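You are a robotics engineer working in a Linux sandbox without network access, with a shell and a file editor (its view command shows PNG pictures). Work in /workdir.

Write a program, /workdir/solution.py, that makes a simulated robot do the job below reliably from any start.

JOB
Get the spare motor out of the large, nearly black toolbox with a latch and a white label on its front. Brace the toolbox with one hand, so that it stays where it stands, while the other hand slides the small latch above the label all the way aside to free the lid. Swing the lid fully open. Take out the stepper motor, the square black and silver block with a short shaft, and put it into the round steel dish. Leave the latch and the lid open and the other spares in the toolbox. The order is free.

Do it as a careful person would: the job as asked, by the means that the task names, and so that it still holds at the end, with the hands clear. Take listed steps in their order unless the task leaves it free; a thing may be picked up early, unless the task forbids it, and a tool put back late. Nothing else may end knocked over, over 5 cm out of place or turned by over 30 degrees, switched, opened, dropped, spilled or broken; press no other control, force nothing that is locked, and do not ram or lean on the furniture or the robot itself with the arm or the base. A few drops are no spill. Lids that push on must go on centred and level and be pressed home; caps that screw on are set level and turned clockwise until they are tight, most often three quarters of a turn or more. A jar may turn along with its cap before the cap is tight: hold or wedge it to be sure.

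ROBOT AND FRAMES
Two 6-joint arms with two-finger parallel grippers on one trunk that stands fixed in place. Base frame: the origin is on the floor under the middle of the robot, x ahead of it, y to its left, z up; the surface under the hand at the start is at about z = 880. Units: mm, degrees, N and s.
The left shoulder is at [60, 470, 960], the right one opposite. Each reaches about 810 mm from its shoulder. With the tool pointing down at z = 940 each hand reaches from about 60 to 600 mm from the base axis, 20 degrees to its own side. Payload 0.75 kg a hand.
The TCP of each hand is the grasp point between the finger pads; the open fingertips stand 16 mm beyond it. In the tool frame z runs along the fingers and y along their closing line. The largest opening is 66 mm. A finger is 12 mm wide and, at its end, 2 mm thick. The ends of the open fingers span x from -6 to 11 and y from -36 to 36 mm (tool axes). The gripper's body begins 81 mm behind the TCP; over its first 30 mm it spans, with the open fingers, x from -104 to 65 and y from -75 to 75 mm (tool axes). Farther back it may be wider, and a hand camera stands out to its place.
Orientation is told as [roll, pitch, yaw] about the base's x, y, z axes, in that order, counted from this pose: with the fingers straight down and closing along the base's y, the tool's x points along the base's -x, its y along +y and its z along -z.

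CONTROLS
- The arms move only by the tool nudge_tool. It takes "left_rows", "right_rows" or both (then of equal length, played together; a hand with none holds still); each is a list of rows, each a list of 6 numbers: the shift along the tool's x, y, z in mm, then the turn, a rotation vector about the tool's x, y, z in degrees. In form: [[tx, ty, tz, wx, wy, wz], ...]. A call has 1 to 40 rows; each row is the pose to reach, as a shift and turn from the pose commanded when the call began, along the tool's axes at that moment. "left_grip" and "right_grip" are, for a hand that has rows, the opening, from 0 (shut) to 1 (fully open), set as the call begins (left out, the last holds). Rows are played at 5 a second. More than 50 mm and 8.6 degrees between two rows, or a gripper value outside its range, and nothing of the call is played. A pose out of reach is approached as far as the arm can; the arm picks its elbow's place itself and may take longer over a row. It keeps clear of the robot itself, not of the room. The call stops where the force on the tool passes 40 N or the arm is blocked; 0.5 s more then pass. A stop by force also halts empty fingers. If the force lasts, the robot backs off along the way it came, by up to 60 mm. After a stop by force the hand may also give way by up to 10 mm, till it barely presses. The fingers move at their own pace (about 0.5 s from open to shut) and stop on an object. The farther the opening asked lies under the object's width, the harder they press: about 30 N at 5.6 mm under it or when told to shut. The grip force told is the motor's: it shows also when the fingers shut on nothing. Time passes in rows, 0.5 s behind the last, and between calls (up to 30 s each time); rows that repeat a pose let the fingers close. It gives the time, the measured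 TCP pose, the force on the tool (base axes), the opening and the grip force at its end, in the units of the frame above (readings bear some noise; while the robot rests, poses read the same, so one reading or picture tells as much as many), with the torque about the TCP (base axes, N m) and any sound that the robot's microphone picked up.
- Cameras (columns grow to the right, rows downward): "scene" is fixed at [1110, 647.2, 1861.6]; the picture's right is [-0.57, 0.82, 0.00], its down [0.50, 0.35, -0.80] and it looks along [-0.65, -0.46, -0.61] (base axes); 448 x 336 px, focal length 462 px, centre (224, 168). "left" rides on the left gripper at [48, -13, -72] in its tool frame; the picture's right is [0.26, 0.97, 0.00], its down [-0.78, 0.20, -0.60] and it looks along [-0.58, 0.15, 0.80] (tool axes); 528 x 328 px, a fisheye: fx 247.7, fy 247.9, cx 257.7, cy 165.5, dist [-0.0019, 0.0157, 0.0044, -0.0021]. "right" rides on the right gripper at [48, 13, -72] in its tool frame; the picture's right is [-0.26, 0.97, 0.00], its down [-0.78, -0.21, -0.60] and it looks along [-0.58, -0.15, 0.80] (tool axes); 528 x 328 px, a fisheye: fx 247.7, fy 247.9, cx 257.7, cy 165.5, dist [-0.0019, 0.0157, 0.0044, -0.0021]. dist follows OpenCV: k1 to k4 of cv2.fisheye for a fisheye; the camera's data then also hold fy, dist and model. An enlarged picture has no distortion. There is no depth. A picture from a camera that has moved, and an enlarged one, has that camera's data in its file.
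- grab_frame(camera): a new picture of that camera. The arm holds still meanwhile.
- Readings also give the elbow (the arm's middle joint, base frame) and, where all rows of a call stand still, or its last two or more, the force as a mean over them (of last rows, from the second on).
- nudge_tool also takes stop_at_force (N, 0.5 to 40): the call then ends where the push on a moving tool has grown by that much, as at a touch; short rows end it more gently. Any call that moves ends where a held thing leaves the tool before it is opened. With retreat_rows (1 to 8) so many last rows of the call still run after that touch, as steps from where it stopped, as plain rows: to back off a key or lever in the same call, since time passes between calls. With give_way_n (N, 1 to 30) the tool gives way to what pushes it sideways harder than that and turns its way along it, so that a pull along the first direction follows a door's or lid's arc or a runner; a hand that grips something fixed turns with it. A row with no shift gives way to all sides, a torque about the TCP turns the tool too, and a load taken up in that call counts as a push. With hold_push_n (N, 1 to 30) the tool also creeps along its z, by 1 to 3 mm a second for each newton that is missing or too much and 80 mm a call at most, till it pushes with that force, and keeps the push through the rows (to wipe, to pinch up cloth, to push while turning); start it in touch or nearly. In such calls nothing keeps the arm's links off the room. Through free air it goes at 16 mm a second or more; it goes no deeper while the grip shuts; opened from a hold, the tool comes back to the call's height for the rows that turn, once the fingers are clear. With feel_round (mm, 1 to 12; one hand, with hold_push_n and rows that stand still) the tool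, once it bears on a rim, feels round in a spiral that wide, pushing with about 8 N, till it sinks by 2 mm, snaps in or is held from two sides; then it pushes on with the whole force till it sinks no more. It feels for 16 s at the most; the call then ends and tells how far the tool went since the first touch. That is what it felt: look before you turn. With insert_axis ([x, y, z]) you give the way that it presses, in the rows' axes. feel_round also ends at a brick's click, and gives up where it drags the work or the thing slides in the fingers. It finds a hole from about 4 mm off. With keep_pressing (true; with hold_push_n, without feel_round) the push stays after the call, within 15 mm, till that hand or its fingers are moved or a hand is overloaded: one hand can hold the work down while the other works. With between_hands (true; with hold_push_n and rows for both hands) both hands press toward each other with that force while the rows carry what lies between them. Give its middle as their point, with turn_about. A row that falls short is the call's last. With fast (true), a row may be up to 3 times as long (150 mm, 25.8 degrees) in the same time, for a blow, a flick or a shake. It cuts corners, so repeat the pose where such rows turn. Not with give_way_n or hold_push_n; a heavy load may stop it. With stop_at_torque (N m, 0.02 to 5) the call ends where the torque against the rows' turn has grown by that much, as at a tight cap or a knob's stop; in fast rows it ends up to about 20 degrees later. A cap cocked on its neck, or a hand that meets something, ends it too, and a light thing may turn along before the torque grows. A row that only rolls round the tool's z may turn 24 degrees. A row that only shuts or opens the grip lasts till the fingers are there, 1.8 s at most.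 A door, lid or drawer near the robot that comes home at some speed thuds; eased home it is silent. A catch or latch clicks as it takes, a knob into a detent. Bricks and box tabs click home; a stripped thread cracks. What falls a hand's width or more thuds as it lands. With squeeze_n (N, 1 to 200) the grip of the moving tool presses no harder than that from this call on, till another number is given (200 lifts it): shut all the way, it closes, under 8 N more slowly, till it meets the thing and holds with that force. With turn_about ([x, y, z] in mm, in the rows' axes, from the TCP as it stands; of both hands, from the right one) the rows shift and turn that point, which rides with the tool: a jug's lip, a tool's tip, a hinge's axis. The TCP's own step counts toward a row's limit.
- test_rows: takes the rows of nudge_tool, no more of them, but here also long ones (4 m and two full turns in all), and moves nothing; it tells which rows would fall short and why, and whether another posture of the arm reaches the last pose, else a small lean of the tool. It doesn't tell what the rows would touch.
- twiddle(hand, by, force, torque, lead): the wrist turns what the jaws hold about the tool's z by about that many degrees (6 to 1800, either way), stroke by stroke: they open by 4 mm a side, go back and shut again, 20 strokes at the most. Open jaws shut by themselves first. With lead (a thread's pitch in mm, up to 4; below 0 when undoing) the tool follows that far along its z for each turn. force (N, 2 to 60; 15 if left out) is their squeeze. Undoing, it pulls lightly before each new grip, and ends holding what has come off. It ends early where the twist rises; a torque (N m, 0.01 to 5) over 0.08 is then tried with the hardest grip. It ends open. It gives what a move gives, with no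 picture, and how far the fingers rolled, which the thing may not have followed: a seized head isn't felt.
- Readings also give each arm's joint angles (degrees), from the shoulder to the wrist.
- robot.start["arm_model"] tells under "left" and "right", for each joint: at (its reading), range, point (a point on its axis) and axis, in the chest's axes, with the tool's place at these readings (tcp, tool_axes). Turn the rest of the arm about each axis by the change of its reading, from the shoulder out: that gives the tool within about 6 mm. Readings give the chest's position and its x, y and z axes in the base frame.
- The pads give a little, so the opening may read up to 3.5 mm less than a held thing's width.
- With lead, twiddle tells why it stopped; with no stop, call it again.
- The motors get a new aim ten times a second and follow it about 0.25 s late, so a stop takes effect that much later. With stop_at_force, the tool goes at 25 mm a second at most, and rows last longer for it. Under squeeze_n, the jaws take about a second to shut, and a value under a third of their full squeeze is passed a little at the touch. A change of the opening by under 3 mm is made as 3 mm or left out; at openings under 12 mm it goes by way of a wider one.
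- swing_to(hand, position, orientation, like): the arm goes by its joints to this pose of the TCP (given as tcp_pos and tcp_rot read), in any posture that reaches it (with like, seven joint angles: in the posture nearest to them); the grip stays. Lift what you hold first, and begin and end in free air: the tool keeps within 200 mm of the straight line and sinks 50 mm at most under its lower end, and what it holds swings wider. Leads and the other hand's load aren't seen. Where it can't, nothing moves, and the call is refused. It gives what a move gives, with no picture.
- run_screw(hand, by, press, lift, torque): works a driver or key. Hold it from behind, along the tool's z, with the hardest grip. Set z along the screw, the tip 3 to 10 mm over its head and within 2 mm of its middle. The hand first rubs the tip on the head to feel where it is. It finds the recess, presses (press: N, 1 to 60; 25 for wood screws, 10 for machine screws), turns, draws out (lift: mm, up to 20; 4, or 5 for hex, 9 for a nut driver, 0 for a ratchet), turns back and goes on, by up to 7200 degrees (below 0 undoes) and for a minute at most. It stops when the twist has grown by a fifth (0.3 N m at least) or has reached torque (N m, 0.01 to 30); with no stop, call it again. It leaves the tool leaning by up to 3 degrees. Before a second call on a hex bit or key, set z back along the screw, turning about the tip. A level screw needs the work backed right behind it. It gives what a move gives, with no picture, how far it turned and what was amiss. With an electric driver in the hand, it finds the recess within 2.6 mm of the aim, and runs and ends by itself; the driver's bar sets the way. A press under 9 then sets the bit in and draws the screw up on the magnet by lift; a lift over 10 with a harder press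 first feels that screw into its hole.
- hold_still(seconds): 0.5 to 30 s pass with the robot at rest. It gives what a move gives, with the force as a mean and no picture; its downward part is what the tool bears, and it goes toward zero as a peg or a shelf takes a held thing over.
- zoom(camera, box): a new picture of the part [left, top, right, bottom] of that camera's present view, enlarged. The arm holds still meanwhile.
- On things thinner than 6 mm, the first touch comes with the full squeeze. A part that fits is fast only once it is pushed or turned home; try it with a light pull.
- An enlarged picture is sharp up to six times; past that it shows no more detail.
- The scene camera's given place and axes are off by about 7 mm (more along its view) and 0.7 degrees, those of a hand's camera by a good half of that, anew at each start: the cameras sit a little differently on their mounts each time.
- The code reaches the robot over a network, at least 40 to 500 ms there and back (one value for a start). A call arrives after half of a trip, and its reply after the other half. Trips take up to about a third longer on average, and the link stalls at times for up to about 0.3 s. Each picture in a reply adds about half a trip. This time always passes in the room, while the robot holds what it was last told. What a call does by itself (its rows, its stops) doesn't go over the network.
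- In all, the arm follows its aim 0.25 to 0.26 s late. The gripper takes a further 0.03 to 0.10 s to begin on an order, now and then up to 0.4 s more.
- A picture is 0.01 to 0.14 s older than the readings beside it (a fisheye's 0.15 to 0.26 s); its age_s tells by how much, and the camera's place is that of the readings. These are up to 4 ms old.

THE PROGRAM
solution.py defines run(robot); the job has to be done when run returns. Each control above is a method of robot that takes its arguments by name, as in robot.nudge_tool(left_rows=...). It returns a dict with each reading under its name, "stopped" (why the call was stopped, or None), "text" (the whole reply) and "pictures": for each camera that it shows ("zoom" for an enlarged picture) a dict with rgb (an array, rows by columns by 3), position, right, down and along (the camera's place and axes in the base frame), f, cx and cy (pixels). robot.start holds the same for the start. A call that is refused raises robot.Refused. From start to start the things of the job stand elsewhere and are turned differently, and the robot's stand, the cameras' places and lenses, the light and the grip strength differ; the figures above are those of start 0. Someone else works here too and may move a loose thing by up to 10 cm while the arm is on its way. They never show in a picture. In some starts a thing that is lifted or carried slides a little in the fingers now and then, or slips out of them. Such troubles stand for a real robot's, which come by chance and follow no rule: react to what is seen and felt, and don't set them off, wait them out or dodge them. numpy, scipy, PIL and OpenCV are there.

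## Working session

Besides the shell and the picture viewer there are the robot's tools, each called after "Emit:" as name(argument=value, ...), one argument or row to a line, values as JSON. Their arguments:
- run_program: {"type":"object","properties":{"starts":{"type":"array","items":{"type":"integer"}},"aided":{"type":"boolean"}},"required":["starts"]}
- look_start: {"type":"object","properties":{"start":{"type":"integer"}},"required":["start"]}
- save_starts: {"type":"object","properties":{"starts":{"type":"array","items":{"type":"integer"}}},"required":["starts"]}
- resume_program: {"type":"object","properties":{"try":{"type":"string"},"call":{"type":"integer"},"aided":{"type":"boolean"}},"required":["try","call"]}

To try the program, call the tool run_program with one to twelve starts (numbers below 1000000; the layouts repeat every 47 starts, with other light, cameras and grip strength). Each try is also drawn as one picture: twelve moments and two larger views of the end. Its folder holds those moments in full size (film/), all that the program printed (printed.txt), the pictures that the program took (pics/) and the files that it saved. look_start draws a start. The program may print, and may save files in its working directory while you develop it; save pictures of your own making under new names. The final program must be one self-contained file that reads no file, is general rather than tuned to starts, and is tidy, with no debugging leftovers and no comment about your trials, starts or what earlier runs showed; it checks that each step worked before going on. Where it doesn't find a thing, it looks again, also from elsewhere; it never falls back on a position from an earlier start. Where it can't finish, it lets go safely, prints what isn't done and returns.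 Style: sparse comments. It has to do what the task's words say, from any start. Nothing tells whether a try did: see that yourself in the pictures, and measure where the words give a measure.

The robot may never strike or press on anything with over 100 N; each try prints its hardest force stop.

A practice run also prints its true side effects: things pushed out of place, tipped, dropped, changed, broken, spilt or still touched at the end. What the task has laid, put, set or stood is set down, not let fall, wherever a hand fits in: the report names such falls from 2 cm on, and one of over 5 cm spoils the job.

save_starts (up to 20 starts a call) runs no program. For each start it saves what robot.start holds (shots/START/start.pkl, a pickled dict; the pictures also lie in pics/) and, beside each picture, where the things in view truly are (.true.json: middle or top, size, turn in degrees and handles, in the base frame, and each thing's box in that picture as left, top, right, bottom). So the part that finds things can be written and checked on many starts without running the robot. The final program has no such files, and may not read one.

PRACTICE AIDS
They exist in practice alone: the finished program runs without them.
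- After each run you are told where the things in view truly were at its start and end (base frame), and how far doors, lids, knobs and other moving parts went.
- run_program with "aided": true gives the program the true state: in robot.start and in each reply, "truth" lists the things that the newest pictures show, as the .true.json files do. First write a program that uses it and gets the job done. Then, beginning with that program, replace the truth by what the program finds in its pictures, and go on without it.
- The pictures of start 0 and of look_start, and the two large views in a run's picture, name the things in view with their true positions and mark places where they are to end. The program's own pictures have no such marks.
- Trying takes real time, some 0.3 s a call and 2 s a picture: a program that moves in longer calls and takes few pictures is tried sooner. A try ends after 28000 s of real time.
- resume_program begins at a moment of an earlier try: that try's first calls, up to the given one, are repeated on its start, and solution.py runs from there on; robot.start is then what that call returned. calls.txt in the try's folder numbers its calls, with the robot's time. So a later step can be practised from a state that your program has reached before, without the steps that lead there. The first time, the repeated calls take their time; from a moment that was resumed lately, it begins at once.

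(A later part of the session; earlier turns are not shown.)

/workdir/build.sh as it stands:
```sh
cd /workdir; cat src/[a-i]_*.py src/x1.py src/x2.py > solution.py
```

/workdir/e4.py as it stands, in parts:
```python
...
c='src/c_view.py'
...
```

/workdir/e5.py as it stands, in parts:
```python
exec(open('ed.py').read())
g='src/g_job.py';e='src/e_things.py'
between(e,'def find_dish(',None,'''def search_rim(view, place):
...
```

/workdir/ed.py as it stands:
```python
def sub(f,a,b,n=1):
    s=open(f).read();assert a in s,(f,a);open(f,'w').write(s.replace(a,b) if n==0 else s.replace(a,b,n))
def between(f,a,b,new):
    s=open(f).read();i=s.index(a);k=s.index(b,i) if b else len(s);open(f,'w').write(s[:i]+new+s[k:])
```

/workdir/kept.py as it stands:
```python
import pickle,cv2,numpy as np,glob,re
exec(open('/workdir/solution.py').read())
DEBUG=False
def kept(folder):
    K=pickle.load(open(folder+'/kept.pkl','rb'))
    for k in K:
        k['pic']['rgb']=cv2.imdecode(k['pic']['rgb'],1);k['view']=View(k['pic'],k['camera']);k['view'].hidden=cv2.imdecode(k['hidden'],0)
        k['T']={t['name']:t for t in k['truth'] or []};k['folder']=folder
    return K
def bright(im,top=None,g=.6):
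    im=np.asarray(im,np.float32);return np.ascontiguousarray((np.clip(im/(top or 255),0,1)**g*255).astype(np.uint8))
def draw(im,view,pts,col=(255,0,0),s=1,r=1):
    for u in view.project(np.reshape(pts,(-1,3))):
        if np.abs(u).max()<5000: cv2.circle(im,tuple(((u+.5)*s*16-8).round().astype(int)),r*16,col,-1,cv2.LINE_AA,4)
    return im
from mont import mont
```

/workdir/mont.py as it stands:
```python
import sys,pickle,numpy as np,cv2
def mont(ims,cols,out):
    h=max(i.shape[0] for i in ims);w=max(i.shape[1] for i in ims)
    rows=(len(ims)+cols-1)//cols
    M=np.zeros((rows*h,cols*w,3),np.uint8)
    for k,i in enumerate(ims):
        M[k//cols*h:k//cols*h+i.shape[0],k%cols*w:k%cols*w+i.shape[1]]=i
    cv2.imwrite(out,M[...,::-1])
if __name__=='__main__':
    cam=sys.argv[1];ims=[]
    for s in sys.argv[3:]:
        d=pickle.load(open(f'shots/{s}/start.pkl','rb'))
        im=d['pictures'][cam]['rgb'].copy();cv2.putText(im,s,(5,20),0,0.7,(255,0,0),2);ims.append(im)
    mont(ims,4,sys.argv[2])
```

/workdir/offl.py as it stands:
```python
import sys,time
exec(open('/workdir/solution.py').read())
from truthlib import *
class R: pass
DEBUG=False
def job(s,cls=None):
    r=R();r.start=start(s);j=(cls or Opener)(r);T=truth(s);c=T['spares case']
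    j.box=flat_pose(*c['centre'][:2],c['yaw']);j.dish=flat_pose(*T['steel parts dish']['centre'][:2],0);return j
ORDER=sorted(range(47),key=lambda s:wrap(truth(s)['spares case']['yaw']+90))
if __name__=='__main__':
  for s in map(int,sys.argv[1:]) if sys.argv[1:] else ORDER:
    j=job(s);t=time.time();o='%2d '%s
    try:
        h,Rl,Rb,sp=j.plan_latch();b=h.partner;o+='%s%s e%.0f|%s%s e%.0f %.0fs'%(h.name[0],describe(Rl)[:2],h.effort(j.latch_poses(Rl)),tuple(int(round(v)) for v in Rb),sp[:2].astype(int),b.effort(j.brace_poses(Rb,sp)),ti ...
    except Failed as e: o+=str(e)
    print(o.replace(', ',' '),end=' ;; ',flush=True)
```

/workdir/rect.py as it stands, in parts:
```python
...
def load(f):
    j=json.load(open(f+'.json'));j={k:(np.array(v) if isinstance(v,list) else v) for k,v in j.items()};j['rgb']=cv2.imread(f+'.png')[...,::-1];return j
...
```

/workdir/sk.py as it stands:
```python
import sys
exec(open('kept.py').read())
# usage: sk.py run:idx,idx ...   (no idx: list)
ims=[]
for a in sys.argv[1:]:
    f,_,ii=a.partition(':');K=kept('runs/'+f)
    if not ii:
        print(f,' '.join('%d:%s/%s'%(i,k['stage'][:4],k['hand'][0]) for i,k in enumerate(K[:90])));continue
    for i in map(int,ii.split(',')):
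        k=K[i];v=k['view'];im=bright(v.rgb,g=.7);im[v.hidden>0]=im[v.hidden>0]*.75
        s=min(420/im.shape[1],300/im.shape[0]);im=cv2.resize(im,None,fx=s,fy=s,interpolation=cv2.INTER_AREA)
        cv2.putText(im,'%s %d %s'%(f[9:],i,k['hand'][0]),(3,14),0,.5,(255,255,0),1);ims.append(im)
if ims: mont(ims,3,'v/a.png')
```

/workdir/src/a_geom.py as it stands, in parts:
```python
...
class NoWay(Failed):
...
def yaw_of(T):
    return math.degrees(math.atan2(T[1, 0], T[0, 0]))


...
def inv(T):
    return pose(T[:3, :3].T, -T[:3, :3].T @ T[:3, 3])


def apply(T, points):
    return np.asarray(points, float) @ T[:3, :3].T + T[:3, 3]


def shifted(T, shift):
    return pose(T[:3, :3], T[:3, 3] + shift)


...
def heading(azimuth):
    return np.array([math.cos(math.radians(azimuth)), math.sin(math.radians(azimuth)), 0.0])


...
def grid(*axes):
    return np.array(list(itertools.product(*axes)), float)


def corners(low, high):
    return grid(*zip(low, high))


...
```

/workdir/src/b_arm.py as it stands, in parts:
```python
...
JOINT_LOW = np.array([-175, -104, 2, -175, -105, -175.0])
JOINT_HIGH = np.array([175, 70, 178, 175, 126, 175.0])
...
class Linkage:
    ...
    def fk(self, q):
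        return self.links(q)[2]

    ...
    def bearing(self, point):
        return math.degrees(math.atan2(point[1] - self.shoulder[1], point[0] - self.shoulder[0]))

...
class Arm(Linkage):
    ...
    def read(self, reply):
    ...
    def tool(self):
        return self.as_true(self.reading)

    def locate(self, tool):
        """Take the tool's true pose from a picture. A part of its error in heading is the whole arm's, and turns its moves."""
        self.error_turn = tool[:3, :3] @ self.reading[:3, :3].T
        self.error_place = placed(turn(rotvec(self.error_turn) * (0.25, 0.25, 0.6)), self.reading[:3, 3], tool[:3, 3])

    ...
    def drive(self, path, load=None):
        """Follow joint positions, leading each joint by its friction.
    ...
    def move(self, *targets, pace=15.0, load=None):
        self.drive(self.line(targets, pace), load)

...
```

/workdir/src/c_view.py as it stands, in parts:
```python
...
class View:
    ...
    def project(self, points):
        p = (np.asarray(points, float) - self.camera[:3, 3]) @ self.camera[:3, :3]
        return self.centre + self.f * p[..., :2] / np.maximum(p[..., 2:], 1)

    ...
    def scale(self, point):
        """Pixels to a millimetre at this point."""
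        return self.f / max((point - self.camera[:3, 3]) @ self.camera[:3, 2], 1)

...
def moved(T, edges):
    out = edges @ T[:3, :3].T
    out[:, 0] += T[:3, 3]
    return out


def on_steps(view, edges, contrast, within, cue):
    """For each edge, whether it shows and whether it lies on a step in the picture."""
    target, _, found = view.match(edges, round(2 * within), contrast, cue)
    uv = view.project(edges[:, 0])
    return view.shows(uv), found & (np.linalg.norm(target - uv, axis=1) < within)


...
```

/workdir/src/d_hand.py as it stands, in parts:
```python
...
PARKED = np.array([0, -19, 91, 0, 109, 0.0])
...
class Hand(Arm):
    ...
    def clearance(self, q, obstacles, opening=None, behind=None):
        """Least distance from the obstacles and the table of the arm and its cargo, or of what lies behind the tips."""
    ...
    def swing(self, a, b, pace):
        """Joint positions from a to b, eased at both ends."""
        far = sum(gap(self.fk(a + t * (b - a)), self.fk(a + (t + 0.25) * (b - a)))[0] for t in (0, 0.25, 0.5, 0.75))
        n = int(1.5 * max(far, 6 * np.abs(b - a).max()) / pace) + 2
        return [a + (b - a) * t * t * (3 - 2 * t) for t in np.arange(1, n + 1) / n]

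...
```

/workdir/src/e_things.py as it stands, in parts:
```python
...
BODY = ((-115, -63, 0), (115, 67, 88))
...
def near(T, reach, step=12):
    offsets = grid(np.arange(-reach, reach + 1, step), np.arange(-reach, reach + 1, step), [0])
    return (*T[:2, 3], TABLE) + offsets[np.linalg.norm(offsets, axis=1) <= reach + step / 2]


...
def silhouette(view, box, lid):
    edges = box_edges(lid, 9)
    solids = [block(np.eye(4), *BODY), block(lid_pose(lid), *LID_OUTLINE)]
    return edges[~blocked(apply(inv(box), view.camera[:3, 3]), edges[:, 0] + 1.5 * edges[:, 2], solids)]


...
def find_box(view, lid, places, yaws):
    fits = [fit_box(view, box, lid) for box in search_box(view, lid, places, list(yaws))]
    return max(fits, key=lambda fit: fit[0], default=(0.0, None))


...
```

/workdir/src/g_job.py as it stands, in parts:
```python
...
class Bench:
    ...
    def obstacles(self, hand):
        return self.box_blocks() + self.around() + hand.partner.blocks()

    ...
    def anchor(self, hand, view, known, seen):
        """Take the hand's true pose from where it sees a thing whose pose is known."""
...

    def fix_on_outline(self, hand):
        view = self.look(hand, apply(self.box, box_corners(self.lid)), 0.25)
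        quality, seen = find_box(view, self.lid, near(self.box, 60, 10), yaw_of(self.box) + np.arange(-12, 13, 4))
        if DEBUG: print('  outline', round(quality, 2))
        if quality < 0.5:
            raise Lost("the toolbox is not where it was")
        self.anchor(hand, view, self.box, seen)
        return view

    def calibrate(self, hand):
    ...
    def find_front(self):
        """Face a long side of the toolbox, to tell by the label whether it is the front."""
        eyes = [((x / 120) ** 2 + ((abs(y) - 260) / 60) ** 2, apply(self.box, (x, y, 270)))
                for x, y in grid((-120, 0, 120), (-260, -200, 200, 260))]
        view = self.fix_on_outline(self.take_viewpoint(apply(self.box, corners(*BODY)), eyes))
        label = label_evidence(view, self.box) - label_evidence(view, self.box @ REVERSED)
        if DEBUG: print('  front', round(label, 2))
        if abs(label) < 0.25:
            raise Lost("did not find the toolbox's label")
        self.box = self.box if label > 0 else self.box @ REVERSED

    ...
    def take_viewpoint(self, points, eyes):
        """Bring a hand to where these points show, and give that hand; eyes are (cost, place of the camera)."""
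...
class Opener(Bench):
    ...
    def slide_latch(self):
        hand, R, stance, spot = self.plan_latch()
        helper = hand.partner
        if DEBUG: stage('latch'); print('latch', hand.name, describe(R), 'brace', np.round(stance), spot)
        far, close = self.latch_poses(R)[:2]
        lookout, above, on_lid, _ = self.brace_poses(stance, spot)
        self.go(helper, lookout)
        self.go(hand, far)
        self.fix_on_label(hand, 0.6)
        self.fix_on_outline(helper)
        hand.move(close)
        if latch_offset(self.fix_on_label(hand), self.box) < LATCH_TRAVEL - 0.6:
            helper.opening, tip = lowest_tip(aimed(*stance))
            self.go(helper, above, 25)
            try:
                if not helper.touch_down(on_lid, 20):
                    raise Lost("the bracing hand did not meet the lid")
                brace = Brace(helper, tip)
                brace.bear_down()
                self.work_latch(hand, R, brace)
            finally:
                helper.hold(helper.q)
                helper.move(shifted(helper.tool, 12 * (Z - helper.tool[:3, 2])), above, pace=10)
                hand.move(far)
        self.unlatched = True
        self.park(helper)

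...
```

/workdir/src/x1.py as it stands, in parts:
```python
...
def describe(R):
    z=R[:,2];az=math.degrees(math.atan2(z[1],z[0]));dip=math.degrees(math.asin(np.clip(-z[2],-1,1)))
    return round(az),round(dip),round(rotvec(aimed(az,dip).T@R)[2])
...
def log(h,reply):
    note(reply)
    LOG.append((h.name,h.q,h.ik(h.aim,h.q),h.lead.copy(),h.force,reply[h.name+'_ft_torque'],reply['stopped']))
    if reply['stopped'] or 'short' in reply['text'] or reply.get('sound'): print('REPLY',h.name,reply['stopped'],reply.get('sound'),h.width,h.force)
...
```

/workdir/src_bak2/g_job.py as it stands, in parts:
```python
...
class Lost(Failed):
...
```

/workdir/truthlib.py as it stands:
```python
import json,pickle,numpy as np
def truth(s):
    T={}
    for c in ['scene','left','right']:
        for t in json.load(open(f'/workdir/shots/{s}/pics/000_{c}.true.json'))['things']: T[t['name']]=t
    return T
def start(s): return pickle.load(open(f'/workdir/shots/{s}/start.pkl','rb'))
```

```bash
cd /workdir; grep -v '   latch ' runs/037_start119/out.txt | cut -c1-150 | sed -n '/== put/,$p' | head -30; echo; grep -v '   latch ' runs/037_start131/out.txt | cut -c1-150 | sed -n '/== pick/,$p' | head -50; echo; head -32 runs/037_start129/out.txt | cut -c1-120; echo;  head -24 runs/037_start133/out.txt | cut -c1-120
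```

```text
== put
plan to set the motor down 11.3
  dish 0.78 [ 8. 18. -9.]
plan to set the motor down 9.0
put (41, 60, 0) [320. 119. 952.]
  down [-0.3  1.5  4.4] 4.2
Setback: the right hand finds no free way
== survey
Setback: the right hand finds no free way
== survey
Setback: the right hand finds no free way
== survey
Setback: the right hand finds no free way
== survey
Setback: the right hand finds no free way
== survey
Setback: the right hand finds no free way
== survey
Setback: the right hand finds no free way
Not done: the motor is not in the dish

== pick
pick left 22.0 (-45, 80, 0) 3.4
  outline 0.73
  anchor left [-6.  -0.4  2.7] [-1.9  0.1  2.3] 7 3
  motor 0.75 False [-83.2 -21.3  37.9] 6
  shift [1.1 1.4 1.1] -1.0
  motor 0.77 False [-83.7 -19.5  39.7] 5
  shift [ 0.  -0.1 -0.7] 0.2
  at grasp [-0.5  0.6  2.1]
  width 4.2
== put
plan to set the motor down 0.0
  dish 0.87 [-14. -10.  -1.]
plan to set the motor down 0.0
put (-18, 80, 0) [416. 352. 948.]
Setback: the motor is not in the fingers
REPLY left stopped in row 1 (left hand): the held thing left the tool; the commanded pose is now the measured one None 0.0 [ 0.2 -0.7 -1.4]
== survey
  sight right [0.85, 0.69, 0.63, 0.42, 0.61, 0.84] [148, 112, 58, -48, 53, 84] ([456.0, -73.0, 867.0], -46)
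  sight left [0.73, 0.55, 0.54, 0.57, 0.66, 0.74] [112, 30, 11, 42, 70, 117] ([458.0, -58.0, 846.0], -51)
  label 0.7 2 lid 96.0
  dish right 0.52 [717. 438. 888.]
  dish left 0.8 [432. 363. 873.]
SURVEY box [454. -54.] -49 dish [432. 363.] lid 96.0
== seek
plan to get a view 1.3
  dish 0.8 [-3. -3. -9.]
  motor 0.53 False [-402.9  288.6   35.4] -43
plan to get a view 1.3
  motor 0.37 False [-182.   389.1   37.1] -44
plan to get a view 1.4
  motor 0.34 False [-374.   431.4   37.5] 18
plan to get a view 1.4
  motor 0.58 False [-376.7  220.5   40.6] 31
plan to get a view 1.2
  motor 0.41 True [-401.7   29.7   14.4] -42
plan to get a view 1.2
  motor 0.48 False [-132.   262.2   34.5] -45
Setback: did not find the motor
== survey
  sight right [0.86, 0.7, 0.64, 0.45, 0.62, 0.84] [148, 116, 61, -45, 48, 85] ([456.0, -73.0, 866.0], -46)
  sight left [0.76, 0.56, 0.59, 0.6, 0.65, 0.8] [117, 32, 13, 48, 79, 126] ([459.0, -58.0, 846.0], -51)
  label 0.7 2 lid 96.0
  dish right 0.55 [729. 405. 874.]
  dish left 0.85 [431. 363. 875.]
SURVEY box [455. -53.] -49 dish [431. 363.] lid 96.0
== seek
plan to get a view 1.7
  dish 0.81 [-1. -2. -9.]
  motor 0.55 True [-375.8  229.7   30.4] 13

== survey
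calib right [-0.3  3.9 -1.9] [1. 1.]
calib left [ 1.1 -0.8  0.3] [0.26 0.92]
calib left [ 0.9 -1.  -0.4] [0.97 0.95]
  sight right [0.78] [77] ([417.0, -7.0, 880.0], 107)
  sight left [0.79] [120] ([429.0, 15.0, 861.0], 113)
  label -0.4 2 lid 0
  dish right 0.78 [372. 234. 890.]
  dish left 0.72 [359. 261. 867.]
plan to get a view 1.0
  outline 0.81
  anchor right [ 8.1  9.  -1.2] [ 0.4 -0.2  3.3] 12 3
  front 0.0
Setback: did not find the toolbox's label
== survey
  sight right [0.78] [76] ([417.0, -7.0, 881.0], 107)
  sight left [0.8] [120] ([429.0, 15.0, 861.0], 114)
  label -0.4 2 lid 0
  dish right 0.79 [373. 234. 890.]
  dish left 0.74 [360. 261. 865.]
plan to get a view 1.1
  outline 0.82
  anchor right [ 8.6 10.7 -1.2] [ 0.3 -0.2  3.3] 14 3
  front 0.0
Setback: did not find the toolbox's label
== survey
  sight right [0.78] [76] ([417.0, -7.0, 881.0], 107)
  sight left [0.79] [120] ([429.0, 15.0, 861.0], 114)
  label -0.4 2 lid 0
  dish right 0.79 [374. 237. 889.]
  dish left 0.74 [360. 261. 866.]
plan to get a view 1.3

== survey
calib right [ 0.4 -2.1  0.7] [1. 1.]
calib left [4.7 1.  2. ] [0.13 0.97]
calib left [4.6 1.  1.8] [1. 1.]
  sight right [0.83] [48] ([403.0, 38.0, 871.0], 179)
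  sight left [0.84] [51] ([415.0, 27.0, 889.0], -1)
  label -1.2 2 lid 0
  dish right 0.82 [307. 298. 873.]
  dish left 0.52 [ 798. -328.  888.]
SURVEY box [421.  40.] 180 dish [307. 298.] lid 0
plan to the latch with the toolbox braced 2.2
== latch
latch left (78, 37, 0) brace [-142.   36.   90.] [-25 -22 105]
  anchor left [ -6.7  -6.8 -11.5] [ 0.3  0.3 -2.1] 15 2
  outline 0.46
Setback: the toolbox is not where it was
== survey
  sight right [0.83] [49] ([403.0, 34.0, 871.0], -1)
  sight left [0.84] [51] ([415.0, 27.0, 889.0], -1)
  label -1.1 2 lid 0
  dish right 0.82 [307. 298. 873.]
  dish left 0.58 [808. 221. 860.]
SURVEY box [421.  39.] 180 dish [307. 298.] lid 0
plan to the latch with the toolbox braced 2.2
```

```bash
cd /workdir; python3 sk.py 037_start129 037_start133 037_start131 | cut -c1-900
```

```text
037_start129 0:surv/r 1:surv/l 2:surv/l 3:surv/r 4:surv/l 5:surv/r 6:surv/l 7:surv/r 8:surv/l 9:surv/r 10:surv/r 11:surv/l 12:surv/r 13:surv/l 14:surv/r 15:surv/l 16:surv/r 17:surv/r 18:surv/l 19:surv/r 20:surv/l 21:surv/r 22:surv/l 23:surv/r 24:surv/r 25:surv/l 26:surv/r 27:surv/l 28:surv/r 29:surv/l 30:surv/r 31:latc/r 32:latc/l 33:latc/r 34:latc/r 35:latc/r 36:lid/r 37:lid/r 38:lid/r 39:surv/r 40:surv/l 41:surv/r 42:surv/l 43:surv/r 44:surv/l 45:seek/r 46:seek/r 47:pick/l 48:pick/l 49:pick/l 50:put/l 51:seek/l 52:seek/l
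037_start133 0:surv/r 1:surv/l 2:surv/l 3:surv/r 4:surv/l 5:surv/r 6:surv/l 7:surv/r 8:surv/l 9:latc/l 10:latc/r 11:surv/r 12:surv/l 13:surv/r 14:surv/l 15:surv/r 16:surv/l 17:latc/l 18:latc/r 19:surv/r 20:surv/l 21:surv/r 22:surv/l 23:surv/r 24:surv/l 25:latc/l 26:latc/r 27:surv/r 28:surv/l 29:surv/r 30:surv/l 31:surv/r 32:surv/l 33:surv/l 34:latc/l 35:latc/r 36:surv/r 37:surv/l 38:surv/r 39:surv/l 40:surv/r 41:surv/l 42:surv/r 43:latc/l 44:latc/r 45:latc/l 46:latc/l 47:latc/l 48:lid/l 49:lid/l 50:lid/l 51:surv/r 52:surv/l 53:surv/r 54:surv/l 55:surv/r 56:surv/l 57:seek/l 58:seek/l 59:pick/l 60:pick/l 61:pick/l 62:put/l 63:seek/l 64:seek/l
037_start131 0:surv/r 1:surv/l 2:surv/r 3:surv/l 4:surv/r 5:surv/l 6:surv/r 7:surv/l 8:latc/r 9:latc/l 10:latc/r 11:latc/r 12:latc/r 13:lid/r 14:lid/r 15:lid/r 16:surv/r 17:surv/l 18:surv/r 19:surv/l 20:surv/r 21:surv/l 22:seek/r 23:seek/r 24:pick/l 25:pick/l 26:pick/l 27:put/l 28:surv/r 29:surv/l 30:surv/r 31:surv/l 32:surv/r 33:surv/l 34:seek/l 35:seek/l 36:seek/l 37:seek/l 38:seek/l 39:seek/l 40:seek/l 41:surv/r 42:surv/l 43:surv/r 44:surv/l 45:surv/r 46:surv/l 47:seek/l 48:seek/l 49:seek/l 50:seek/l 51:seek/l 52:seek/l 53:seek/l 54:surv/r 55:surv/l 56:surv/r 57:surv/l 58:surv/r 59:surv/l 60:seek/l 61:seek/l 62:surv/r 63:surv/l 64:surv/r 65:surv/l 66:surv/r 67:surv/l 68:surv/r 69:surv/l 70:surv/r 71:surv/l 72:seek/l 73:seek/l 74:surv/r 75:surv/l 76:surv/r 77:surv/l 78:surv/r 79:surv/l 80:seek/l 81:seek/l 82:seek/l 83:seek/l 84:seek/l 85:seek/l 86:seek/l 87:surv/r 88:surv/l 89:surv/r
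```

```bash
cd /workdir; python3 sk.py 037_start129:5,6,9 037_start133:10,35,44 037_start131:27,34,35
```

```text
(no output)
```

View /workdir/v/a.png

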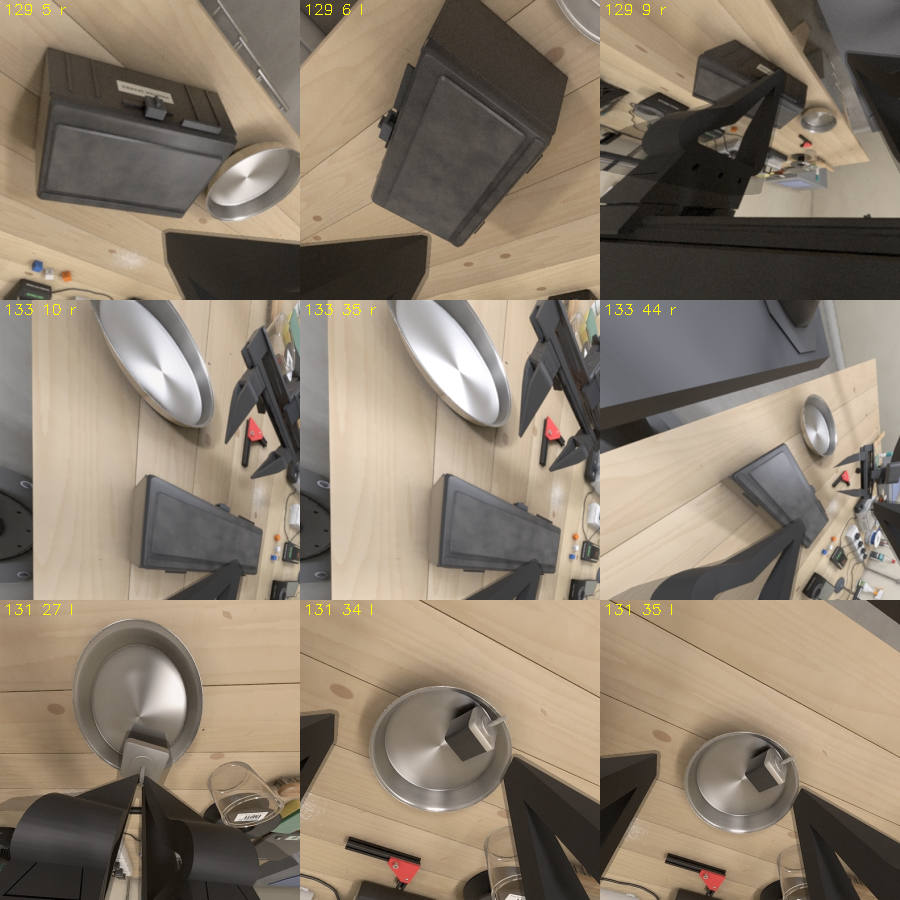

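```bash
cd /workdir; cat kept.py; cat > t27.py <<'E'
import sys,glob
exec(open('kept.py').read())
ims=[]
for f in sorted(glob.glob('runs/03[4-7]_start*')):
    try: K=kept(f)
    except Exception as e: continue
    for k in K:
        if k['stage']=='put' and k['width']<10:
            v=k['view'];c=apply(k['tool'],[3,0,22]);u=v.project(c);r=int(28*v.scale(c))
            im=cv2.getRectSubPix(bright(v.rgb,g=.7),(2*r,2*r),tuple(map(float,u)));im=cv2.resize(im,(200,200),interpolation=cv2.INTER_CUBIC)
            cv2.putText(im,f[5:].replace('start',''),(3,14),0,.5,(255,255,0),1);ims.append(im);break
print(len(ims));mont(ims[:24],6,'v/a.png')
E
python3 t27.py
```

```text
import pickle,cv2,numpy as np,glob,re
exec(open('/workdir/solution.py').read())
DEBUG=False
def kept(folder):
    K=pickle.load(open(folder+'/kept.pkl','rb'))
    for k in K:
        k['pic']['rgb']=cv2.imdecode(k['pic']['rgb'],1);k['view']=View(k['pic'],k['camera']);k['view'].hidden=cv2.imdecode(k['hidden'],0)
        k['T']={t['name']:t for t in k['truth'] or []};k['folder']=folder
    return K
def bright(im,top=None,g=.6):
    im=np.asarray(im,np.float32);return np.ascontiguousarray((np.clip(im/(top or 255),0,1)**g*255).astype(np.uint8))
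def draw(im,view,pts,col=(255,0,0),s=1,r=1):
    for u in view.project(np.reshape(pts,(-1,3))):
        if np.abs(u).max()<5000: cv2.circle(im,tuple(((u+.5)*s*16-8).round().astype(int)),r*16,col,-1,cv2.LINE_AA,4)
    return im
from mont import mont
6
```

View /workdir/v/a.png

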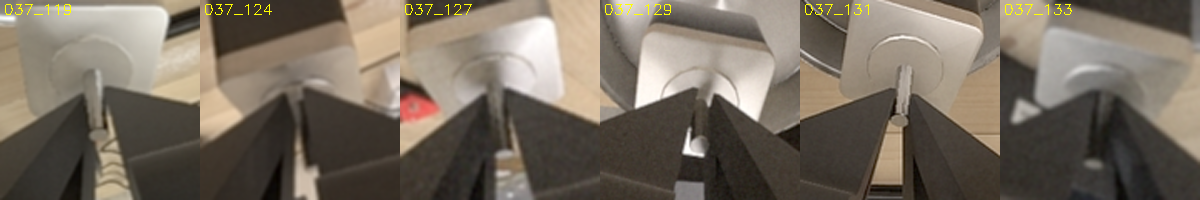

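```bash
cd /workdir; cat > t28.py <<'E'
import sys,glob,pickle,re
exec(open('kept.py').read())
for f in sorted(glob.glob('runs/037_start*')):
    K=kept(f);C=[l.split() for l in open(f+'/calls.txt')]
    pics=[(int(c[0]),float(c[1])) for c in C if c[3] in('zoom','grab_frame')]
    for i,k in enumerate(K):
        if k['stage']=='put' and K[i-1]['stage']=='pick':
            m=k['T'].get('stepper motor');
            n0,t0=pics[i-1];n1,t1=pics[i];n2,t2=pics[i+1] if i+1<len(pics) else (n1+25,0)
            ts=[float(c[1]) for c in C[n0-1:min(n2,n1+16)]]
            print(f[-3:],k['width'],' '.join(('|' if n0+j==n1 else '')+'%.0f'%(t-t0) for j,t in enumerate(ts)), m and apply(inv(k['tool']),m['centre']).round())
E
python3 t28.py
```

```text
118 34.3 0 2 4 5 6 7 8 10 12 13 15 17 19 28 29 |29 38 47 56 58 59 60 62 63 64 65 66 67 68 72 80 82 [ 1.  5. -0.]
119 4.2 0 2 4 5 7 8 10 12 13 15 17 20 31 40 |40 45 46 48 49 50 52 53 54 56 57 60 [ 2. -1. 35.]
124 4.0 0 2 4 5 7 9 10 12 13 15 17 26 33 |33 38 39 40 41 42 44 45 46 47 50 57 64 65 [21. -4. 37.]
125 34.6 0 2 6 7 9 10 12 14 16 18 20 23 32 41 47 |48 49 51 52 54 55 56 58 60 63 69 73 74 [-3.  1. 10.]
126 34.2 0 2 4 5 6 7 8 9 10 12 14 15 17 19 28 28 |29 30 31 32 33 34 35 36 37 38 39 42 46 53 53 [ 3. -7. -2.]
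127 4.1 0 2 4 5 7 8 10 12 13 15 17 26 28 |28 30 31 32 34 35 36 37 38 39 42 48 53 54 [ 16. -17.  33.]
128 34.6 0 2 5 6 6 7 9 10 11 12 14 15 17 19 21 30 31 |31 32 34 35 36 37 38 39 40 41 42 43 46 49 52 52 [ 6. -2. -4.]
129 4.2 0 2 4 5 7 8 9 10 11 13 15 16 18 20 23 32 41 49 |50 54 56 57 59 60 61 62 63 65 68 75 83 83 [-20.   3.  32.]
130 35.0 0 2 5 6 7 8 10 11 13 15 17 19 23 |23 27 28 29 30 31 32 33 34 35 36 37 40 44 51 51 [ -3. -22.  -3.]
131 4.2 0 2 4 5 6 7 9 10 11 12 13 15 16 18 20 22 31 32 |32 34 35 36 38 40 41 44 47 50 50 [-0. -0. 38.]
133 4.3 0 2 4 5 6 7 9 10 11 12 13 15 16 18 20 22 31 34 |34 38 39 40 41 42 43 44 46 49 54 61 61 [25.  3. 27.]
```

```bash
cd /workdir; cat > t29.py <<'E'
import sys,time
__name__='x'
exec(open('offl.py').read())
exec(open('kept.py').read())
f='runs/037_start119';K=kept(f);L=pickle.load(open(f+'/log.pkl','rb'))
j=job(119%47,Job);k=K[-1];j.box,j.dish,j.lid=k['box'],k['dish'],96
h=j.right;h.reading=k['reading'];h.locate(k['tool']);h.q=[l[1] for l in L if l[0]=='right'][-1];h.reading=h.fk(h.q);j.left.q=k['qs'][1];print(h.q,j.left.q,j.box[:2,3],yaw_of(j.box),h.tool[:3,3])
ob=j.obstacles(h)
print([round(h.clearance(h.q,[b])) for b in ob])
for a in (0,12,25,45):
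    m=h.q+a*np.array([0,-1,.25,0,0,0]);print(a,[round(h.clearance(q,ob)) for q in (h.swing(h.q,m,40) if a else [])+h.swing(m,PARKED,40)])
t=time.time();[h.clearance(h.q,ob) for _ in range(100)];print((time.time()-t)*10,'ms')
E
python3 t29.py
```

```text
[ 71.14  35.01  49.11 -15.38  64.13  35.21] [ -1.37 -19.5   91.19   0.72 109.32  -1.03] [435.08 -78.04] 10.612445092480684 [ 299.64  102.72 1033.31]
[104, 134, 4, 134, 92, 92, 92, 92, 134, 134, 134, 134, 134, 134, 134, 134, 134]
0 [1, -3, -4, -8, -8, -2, -4, -4, 31, 68, 106, 114, 119, 119, 123, 130, 139, 151, 163, 176, 188, 199, 209, 216, 221, 222]
12 [4, 4, 13, 27, 39, 43, 42, 37, 29, 24, 27, 31, 34, 62, 97, 135, 152, 147, 145, 147, 152, 159, 169, 179, 190, 200, 209, 216, 221, 222]
25 [3, 1, 13, 26, 46, 65, 85, 104, 118, 123, 122, 119, 116, 117, 116, 114, 122, 140, 168, 199, 188, 181, 177, 177, 181, 187, 195, 203, 210, 217, 221, 222]
45 [3, 3, 9, 14, 30, 48, 68, 91, 119, 146, 174, 199, 222, 242, 256, 266, 269, 267, 263, 258, 253, 241, 232, 230, 236, 250, 254, 240, 225, 216, 211, 209, 211, 215, 219, 221, 222]
1.1211824417114258 ms
```

```bash
cd /workdir; cat > t30.py <<'E'
import sys
exec(open('kept.py').read())
ims=[]
for a in sys.argv[1:]:
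    f,i=a.split(':');k=kept('runs/'+f)[int(i)];v=k['view']
    for hq,nm in zip(k['qs'],('right','left')):pass
    q,seen=find_box(v,k['lid'],near(k['box'],60,10),yaw_of(k['box'])+np.arange(-12,13,4))
    E=moved(seen,silhouette(v,seen,k['lid']));shown,good=on_steps(v,E,.18,max(1.5,3*v.scale(seen[:3,3])),'glow')
    print(q,shown.mean(),good.mean(),v.size,v.f,v.scale(seen[:3,3]))
    im=bright(v.rgb,g=.8);draw(im,v,E[good,0],(0,255,0));draw(im,v,E[~good,0],(255,0,0));ims.append(im)
mont(ims,2,'v/a.png')
E
python3 sk.py 037_start130 | cut -c1-200; python3 t30.py 037_start133:10 037_start133:44 037_start130:9
```

```text
037_start130 0:surv/r 1:surv/r 2:surv/r 3:surv/l 4:surv/r 5:surv/l 6:surv/r 7:surv/l 8:surv/r 9:surv/l 10:surv/r 11:latc/r 12:latc/l 13:latc/r 14:latc/r 15:latc/r 16:lid/r 17:lid/r 18:lid/r 19:surv/r 
0.45690550363447563 0.8932038834951457 0.42718446601941745 [528 528] 227.7 0.6742363628924839
0.8188757807078418 0.8903225806451613 0.7612903225806451 [528 528] 192.0 0.5663072285360368
0.40899795501022496 0.20909090909090908 0.18181818181818182 [528 528] 556.6 1.096889690800071
```

View /workdir/v/a.png

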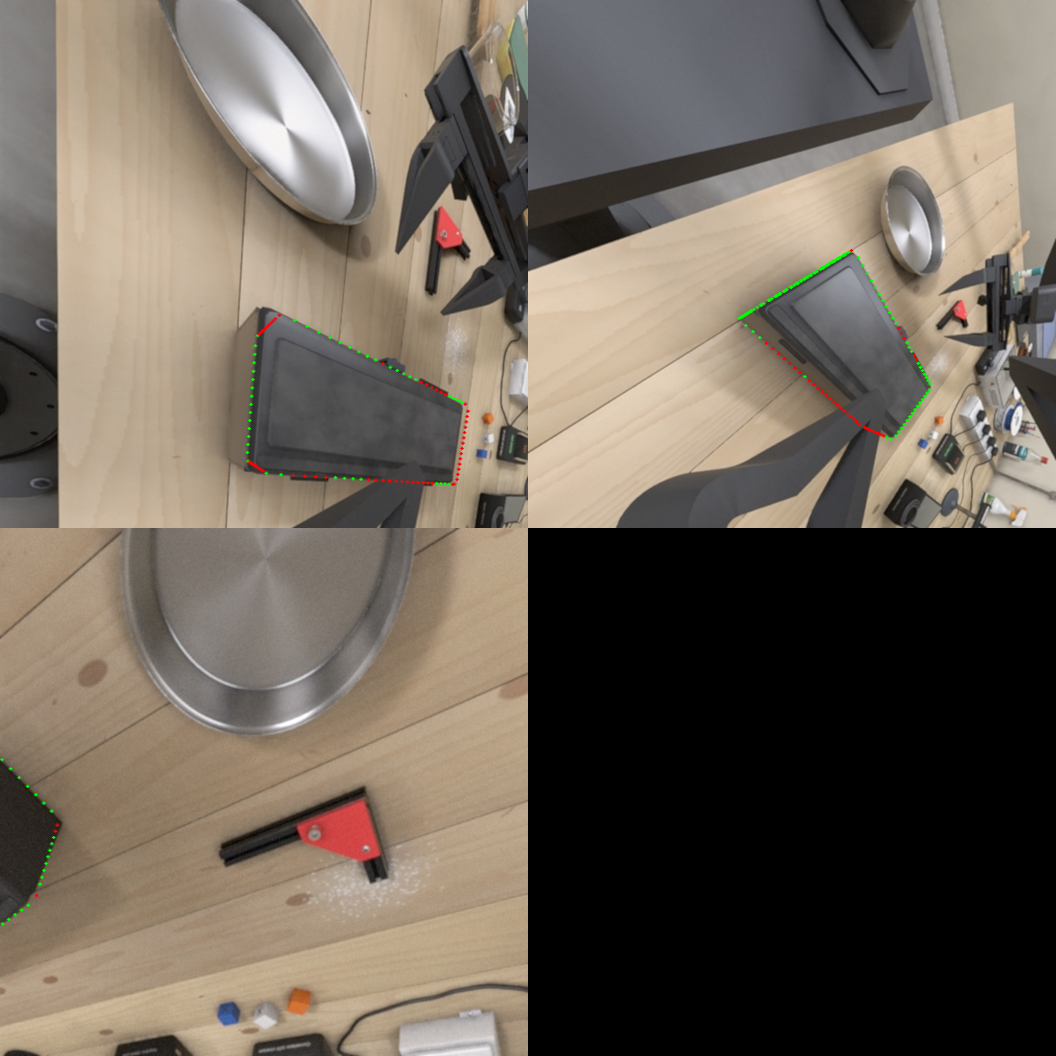

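```bash
cd /workdir; cp -r src src_bak5; cat > e7.py <<'E'
exec(open('ed.py').read())
between('src/d_hand.py','    def travel(self','    def hide_from','''    def routes(self, start, goal):
        """Lists of postures to go by: none, raised ones, the parked one, and last some drawn by lot."""
        up, lot = np.array([0, -1, 0.25, 0, 0, 0]), np.random.default_rng(0)
        for a, b in sorted(itertools.product((0, 12, 25, 45), repeat=2), key=sum):
            yield [start + a * up] * (a > 0) + [goal + b * up] * (b > 0)
        for a in (12, 25):
            yield [start + a * up, PARKED, goal + a * up]
        for _ in range(25):
            yield [np.clip(q + lot.uniform((-15, -45, -15, 0, -20, 0), (15, 0, 25, 0, 20, 0)), JOINT_LOW + 20, JOINT_HIGH - 5) for q in (start, goal)]

    def travel(self, goal, obstacles, pace=40.0):
        """Go to a posture through free air. Near its ends, a path need only have about as much room as they have."""
        ends = [(self.clearance(q, obstacles), self.fk(q)[:3, 3]) for q in (self.q, goal)]
        best = (-math.inf, None)
        for k, route in enumerate(self.routes(self.q, goal)):
            stops = [self.q, *route, goal]
            path = [q for a, b in zip(stops, stops[1:]) for q in self.swing(a, b, pace)]
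            rooms, tips = np.array([self.clearance(q, obstacles) for q in path]), np.array([self.fk(q)[:3, 3] for q in path])
            needed = np.min([room - 2 + 0.2 * np.linalg.norm(tips - tip, axis=1) for room, tip in ends], 0)
            worth = min(45, (rooms + np.maximum(0, 18 - needed))[rooms < needed].min(initial=45)) - 0.5 * k
            best = max(best, (worth, path), key=lambda option: option[0])
            if best[0] >= 44 - 0.5 * k - 26 * (k > 16):
                break
        if best[0] < 0:
            raise NoWay(f"the {self.name} hand finds no free way")
        self.drive(best[1])

''')
E
python3 e7.py; sed -n '/def routes/,/def hide_from/p' src/d_hand.py | head -5
```

```text
    def routes(self, start, goal):
        """Lists of postures to go by: none, raised ones, the parked one, and last some drawn by lot."""
        up, lot = np.array([0, -1, 0.25, 0, 0, 0]), np.random.default_rng(0)
        for a, b in sorted(itertools.product((0, 12, 25, 45), repeat=2), key=sum):
            yield [start + a * up] * (a > 0) + [goal + b * up] * (b > 0)
```

```bash
cd /workdir; cat > e8.py <<'E'
exec(open('ed.py').read())
between('src/d_hand.py','        best = (-math.inf, None)\n        for k, route','    def hide_from','''        best, to_beat = None, 10
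        for k, route in enumerate(self.routes(self.q, goal)):
            stops = [self.q, *route, goal]
            path = [q for a, b in zip(stops, stops[1:]) for q in self.swing(a, b, pace)]
            rooms, tips = np.array([self.clearance(q, obstacles) for q in path]), np.array([self.fk(q)[:3, 3] for q in path])
            needed = np.min([room - 2 + 0.2 * np.linalg.norm(tips - tip, axis=1) for room, tip in ends], 0)
            room = (rooms + np.maximum(0, 18 - needed))[rooms < needed].min(initial=50)
            if room > to_beat:
                best, to_beat = path, room + 4
            if to_beat > (48 if k < 17 else 22):
                break
        if best is None:
            raise NoWay(f"the {self.name} hand finds no free way")
        self.drive(best)

''')
sub('src/g_job.py','''    def fix_on_outline(self, hand):
''','''    def fix_on_outline(self, hand, least=0.5):
''')
sub('src/g_job.py','''        if quality < 0.5:
            raise Lost("the toolbox is not where it was")
        self.anchor(hand, view, self.box, seen)
        return view
''','''        if quality < least:
            raise Lost("the toolbox is not where it was")
        self.anchor(hand, view, self.box, seen)
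        return view

    def fix_from_around(self, hand):
        """A side that is seen edge-on mirrors the table, so a poor fit of the outline is tried again from nearby."""
        start, back = hand.tool, -heading(hand.bearing(self.box[:3, 3]))
        for shift in (50 * back + 20 * Z, 70 * Z + 20 * back):
            with contextlib.suppress(Lost):
                return self.fix_on_outline(hand, 0.6)
            with contextlib.suppress(NoWay):
                self.go(hand, shifted(start, shift))
        return self.fix_on_outline(hand)
''')
sub('src/g_job.py','''        self.fix_on_outline(helper)
        hand.move(close)''','''        self.fix_from_around(helper)
        hand.move(close)''')
sub('src/g_job.py','''        view = self.fix_on_outline(self.take_viewpoint(apply(self.box, corners(*BODY)), eyes))
''','''        points = np.r_[corners(*BODY), grid(np.arange(-85, 86, 34), (-63, 67), [44])]
        view = self.fix_from_around(self.take_viewpoint(apply(self.box, points), eyes))
''')
E
python3 e8.py; sh build.sh; cat >> t29.py <<'E'
h.drive=lambda p:print([round(h.clearance(q,ob)) for q in p]);t=time.time();h.travel(PARKED,ob);print(time.time()-t)
E
python3 t29.py | tail -2; cat > t31.py <<'E'
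import sys,time
__name__='x'
exec(open('offl.py').read())
for s in range(47):
    j=job(s,Job);o=[]
    def go(hand,T,pace=0):
        e=apply(inv(j.box),(T@hand.camera)[:3,3]);print(s,hand.name[0],e.round().astype(int),describe(T[:3,:3]),end=' | ');raise Lost()
    j.go=go;j.park=lambda h:0
    try:j.find_front()
    except Lost:pass
    except NoWay:print(s,'NOWAY',end=' | ')
E
time python3 t31.py
```

```text
[5, 9, 29, 45, 66, 87, 107, 125, 138, 143, 142, 138, 134, 131, 134, 145, 153, 165, 186, 211, 240, 270, 299, 312, 327, 323, 316, 309, 302, 296, 291, 288, 287, 291, 299, 296, 290, 277, 248, 229, 222]
1.3950395584106445
0 r [-120 -260  270] (36, 45, 90) | 1 r [   0 -260  270] (52, 30, -135) | 2 r [   0 -260  270] (60, 30, -135) | 3 r [-120 -260  270] (3, 60, -90) | 4 r [-120 -260  270] (46, 90, 45) | 5 r [   0 -260  270] (22, 60, 0) | 6 r [-120 -260  270] (50, 30, 90) | 7 l [   0 -260  270] (-73, 60, 0) | 8 r [   0 -260  270] (32, 60, 0) | 9 r [   0 -260  270] (25, 60, 0) | 10 r [   0 -260  270] (25, 45, 90) | 11 r [   0 -260  270] (57, 60, 0) | 12 r [   0 -260  270] (46, 45, 90) | 13 r [   0 -260  270] (56, 60, 0) | 14 r [   0 -260  270] (56, 60, 0) | 15 l [ 120 -200  270] (-41, 45, -90) | 16 r [ 120 -260  270] (3, 60, -90) | 17 l [   0 -260  270] (-9, 30, 135) | 18 r [   0 -260  270] (-2, 60, -90) | 19 l [   0 -260  270] (-77, 60, 0) | 20 l [   0 -260  270] (-46, 60, 90) | 21 l [ 120 -260  270] (-76, 60, 45) | 22 l [-120 -260  270] (-65, 60, 0) | 23 l [   0 -260  270] (-38, 45, -90) | 24 l [   0 -260  270] (-68, 60, 0) | 25 l [-120  260  270] (-56, 60, 45) | 26 r [-120 -260  270] (86, 45, 90) | 27 r [  0 260 270] (69, 30, -135) | 28 r [-120 -260  270] (40, 45, 90) | 29 r [   0 -260  270] (56, 60, 0) | 30 l [   0 -260  270] (-45, 45, -90) | 31 r [   0 -260  270] (21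, 60, -90) | 32 r [-120 -260  270] (35, 60, -45) | 33 r [   0 -260  270] (-10, 30, -135) | 34 l [   0 -260  270] (-60, 60, 0) | 35 r [-120 -260  270] (42, 45, 90) | 36 r [   0 -260  270] (36, 60, 0) | 37 r [-120 -260  270] (74, 45, 90) | 38 l [  0 260 270] (-31, 60, 90) | 39 r [  0 200 270] (41, 45, -135) | 40 l [   0 -260  270] (-98, 45, -90) | 41 r [  0 200 270] (44, 45, -135) | 42 r [  0 260 270] (64, 30, -135) | 43 r [-120 -200  270] (42, 30, -135) | 44 r [ 120 -260  270] (22, 60, -90) | 45 r [-120 -260  270] (74, 60, -45) | 46 r [   0 -260  270] (1, 30, -135) | 
real	0m7.101s
user	0m6.995s
sys	0m0.069s
```

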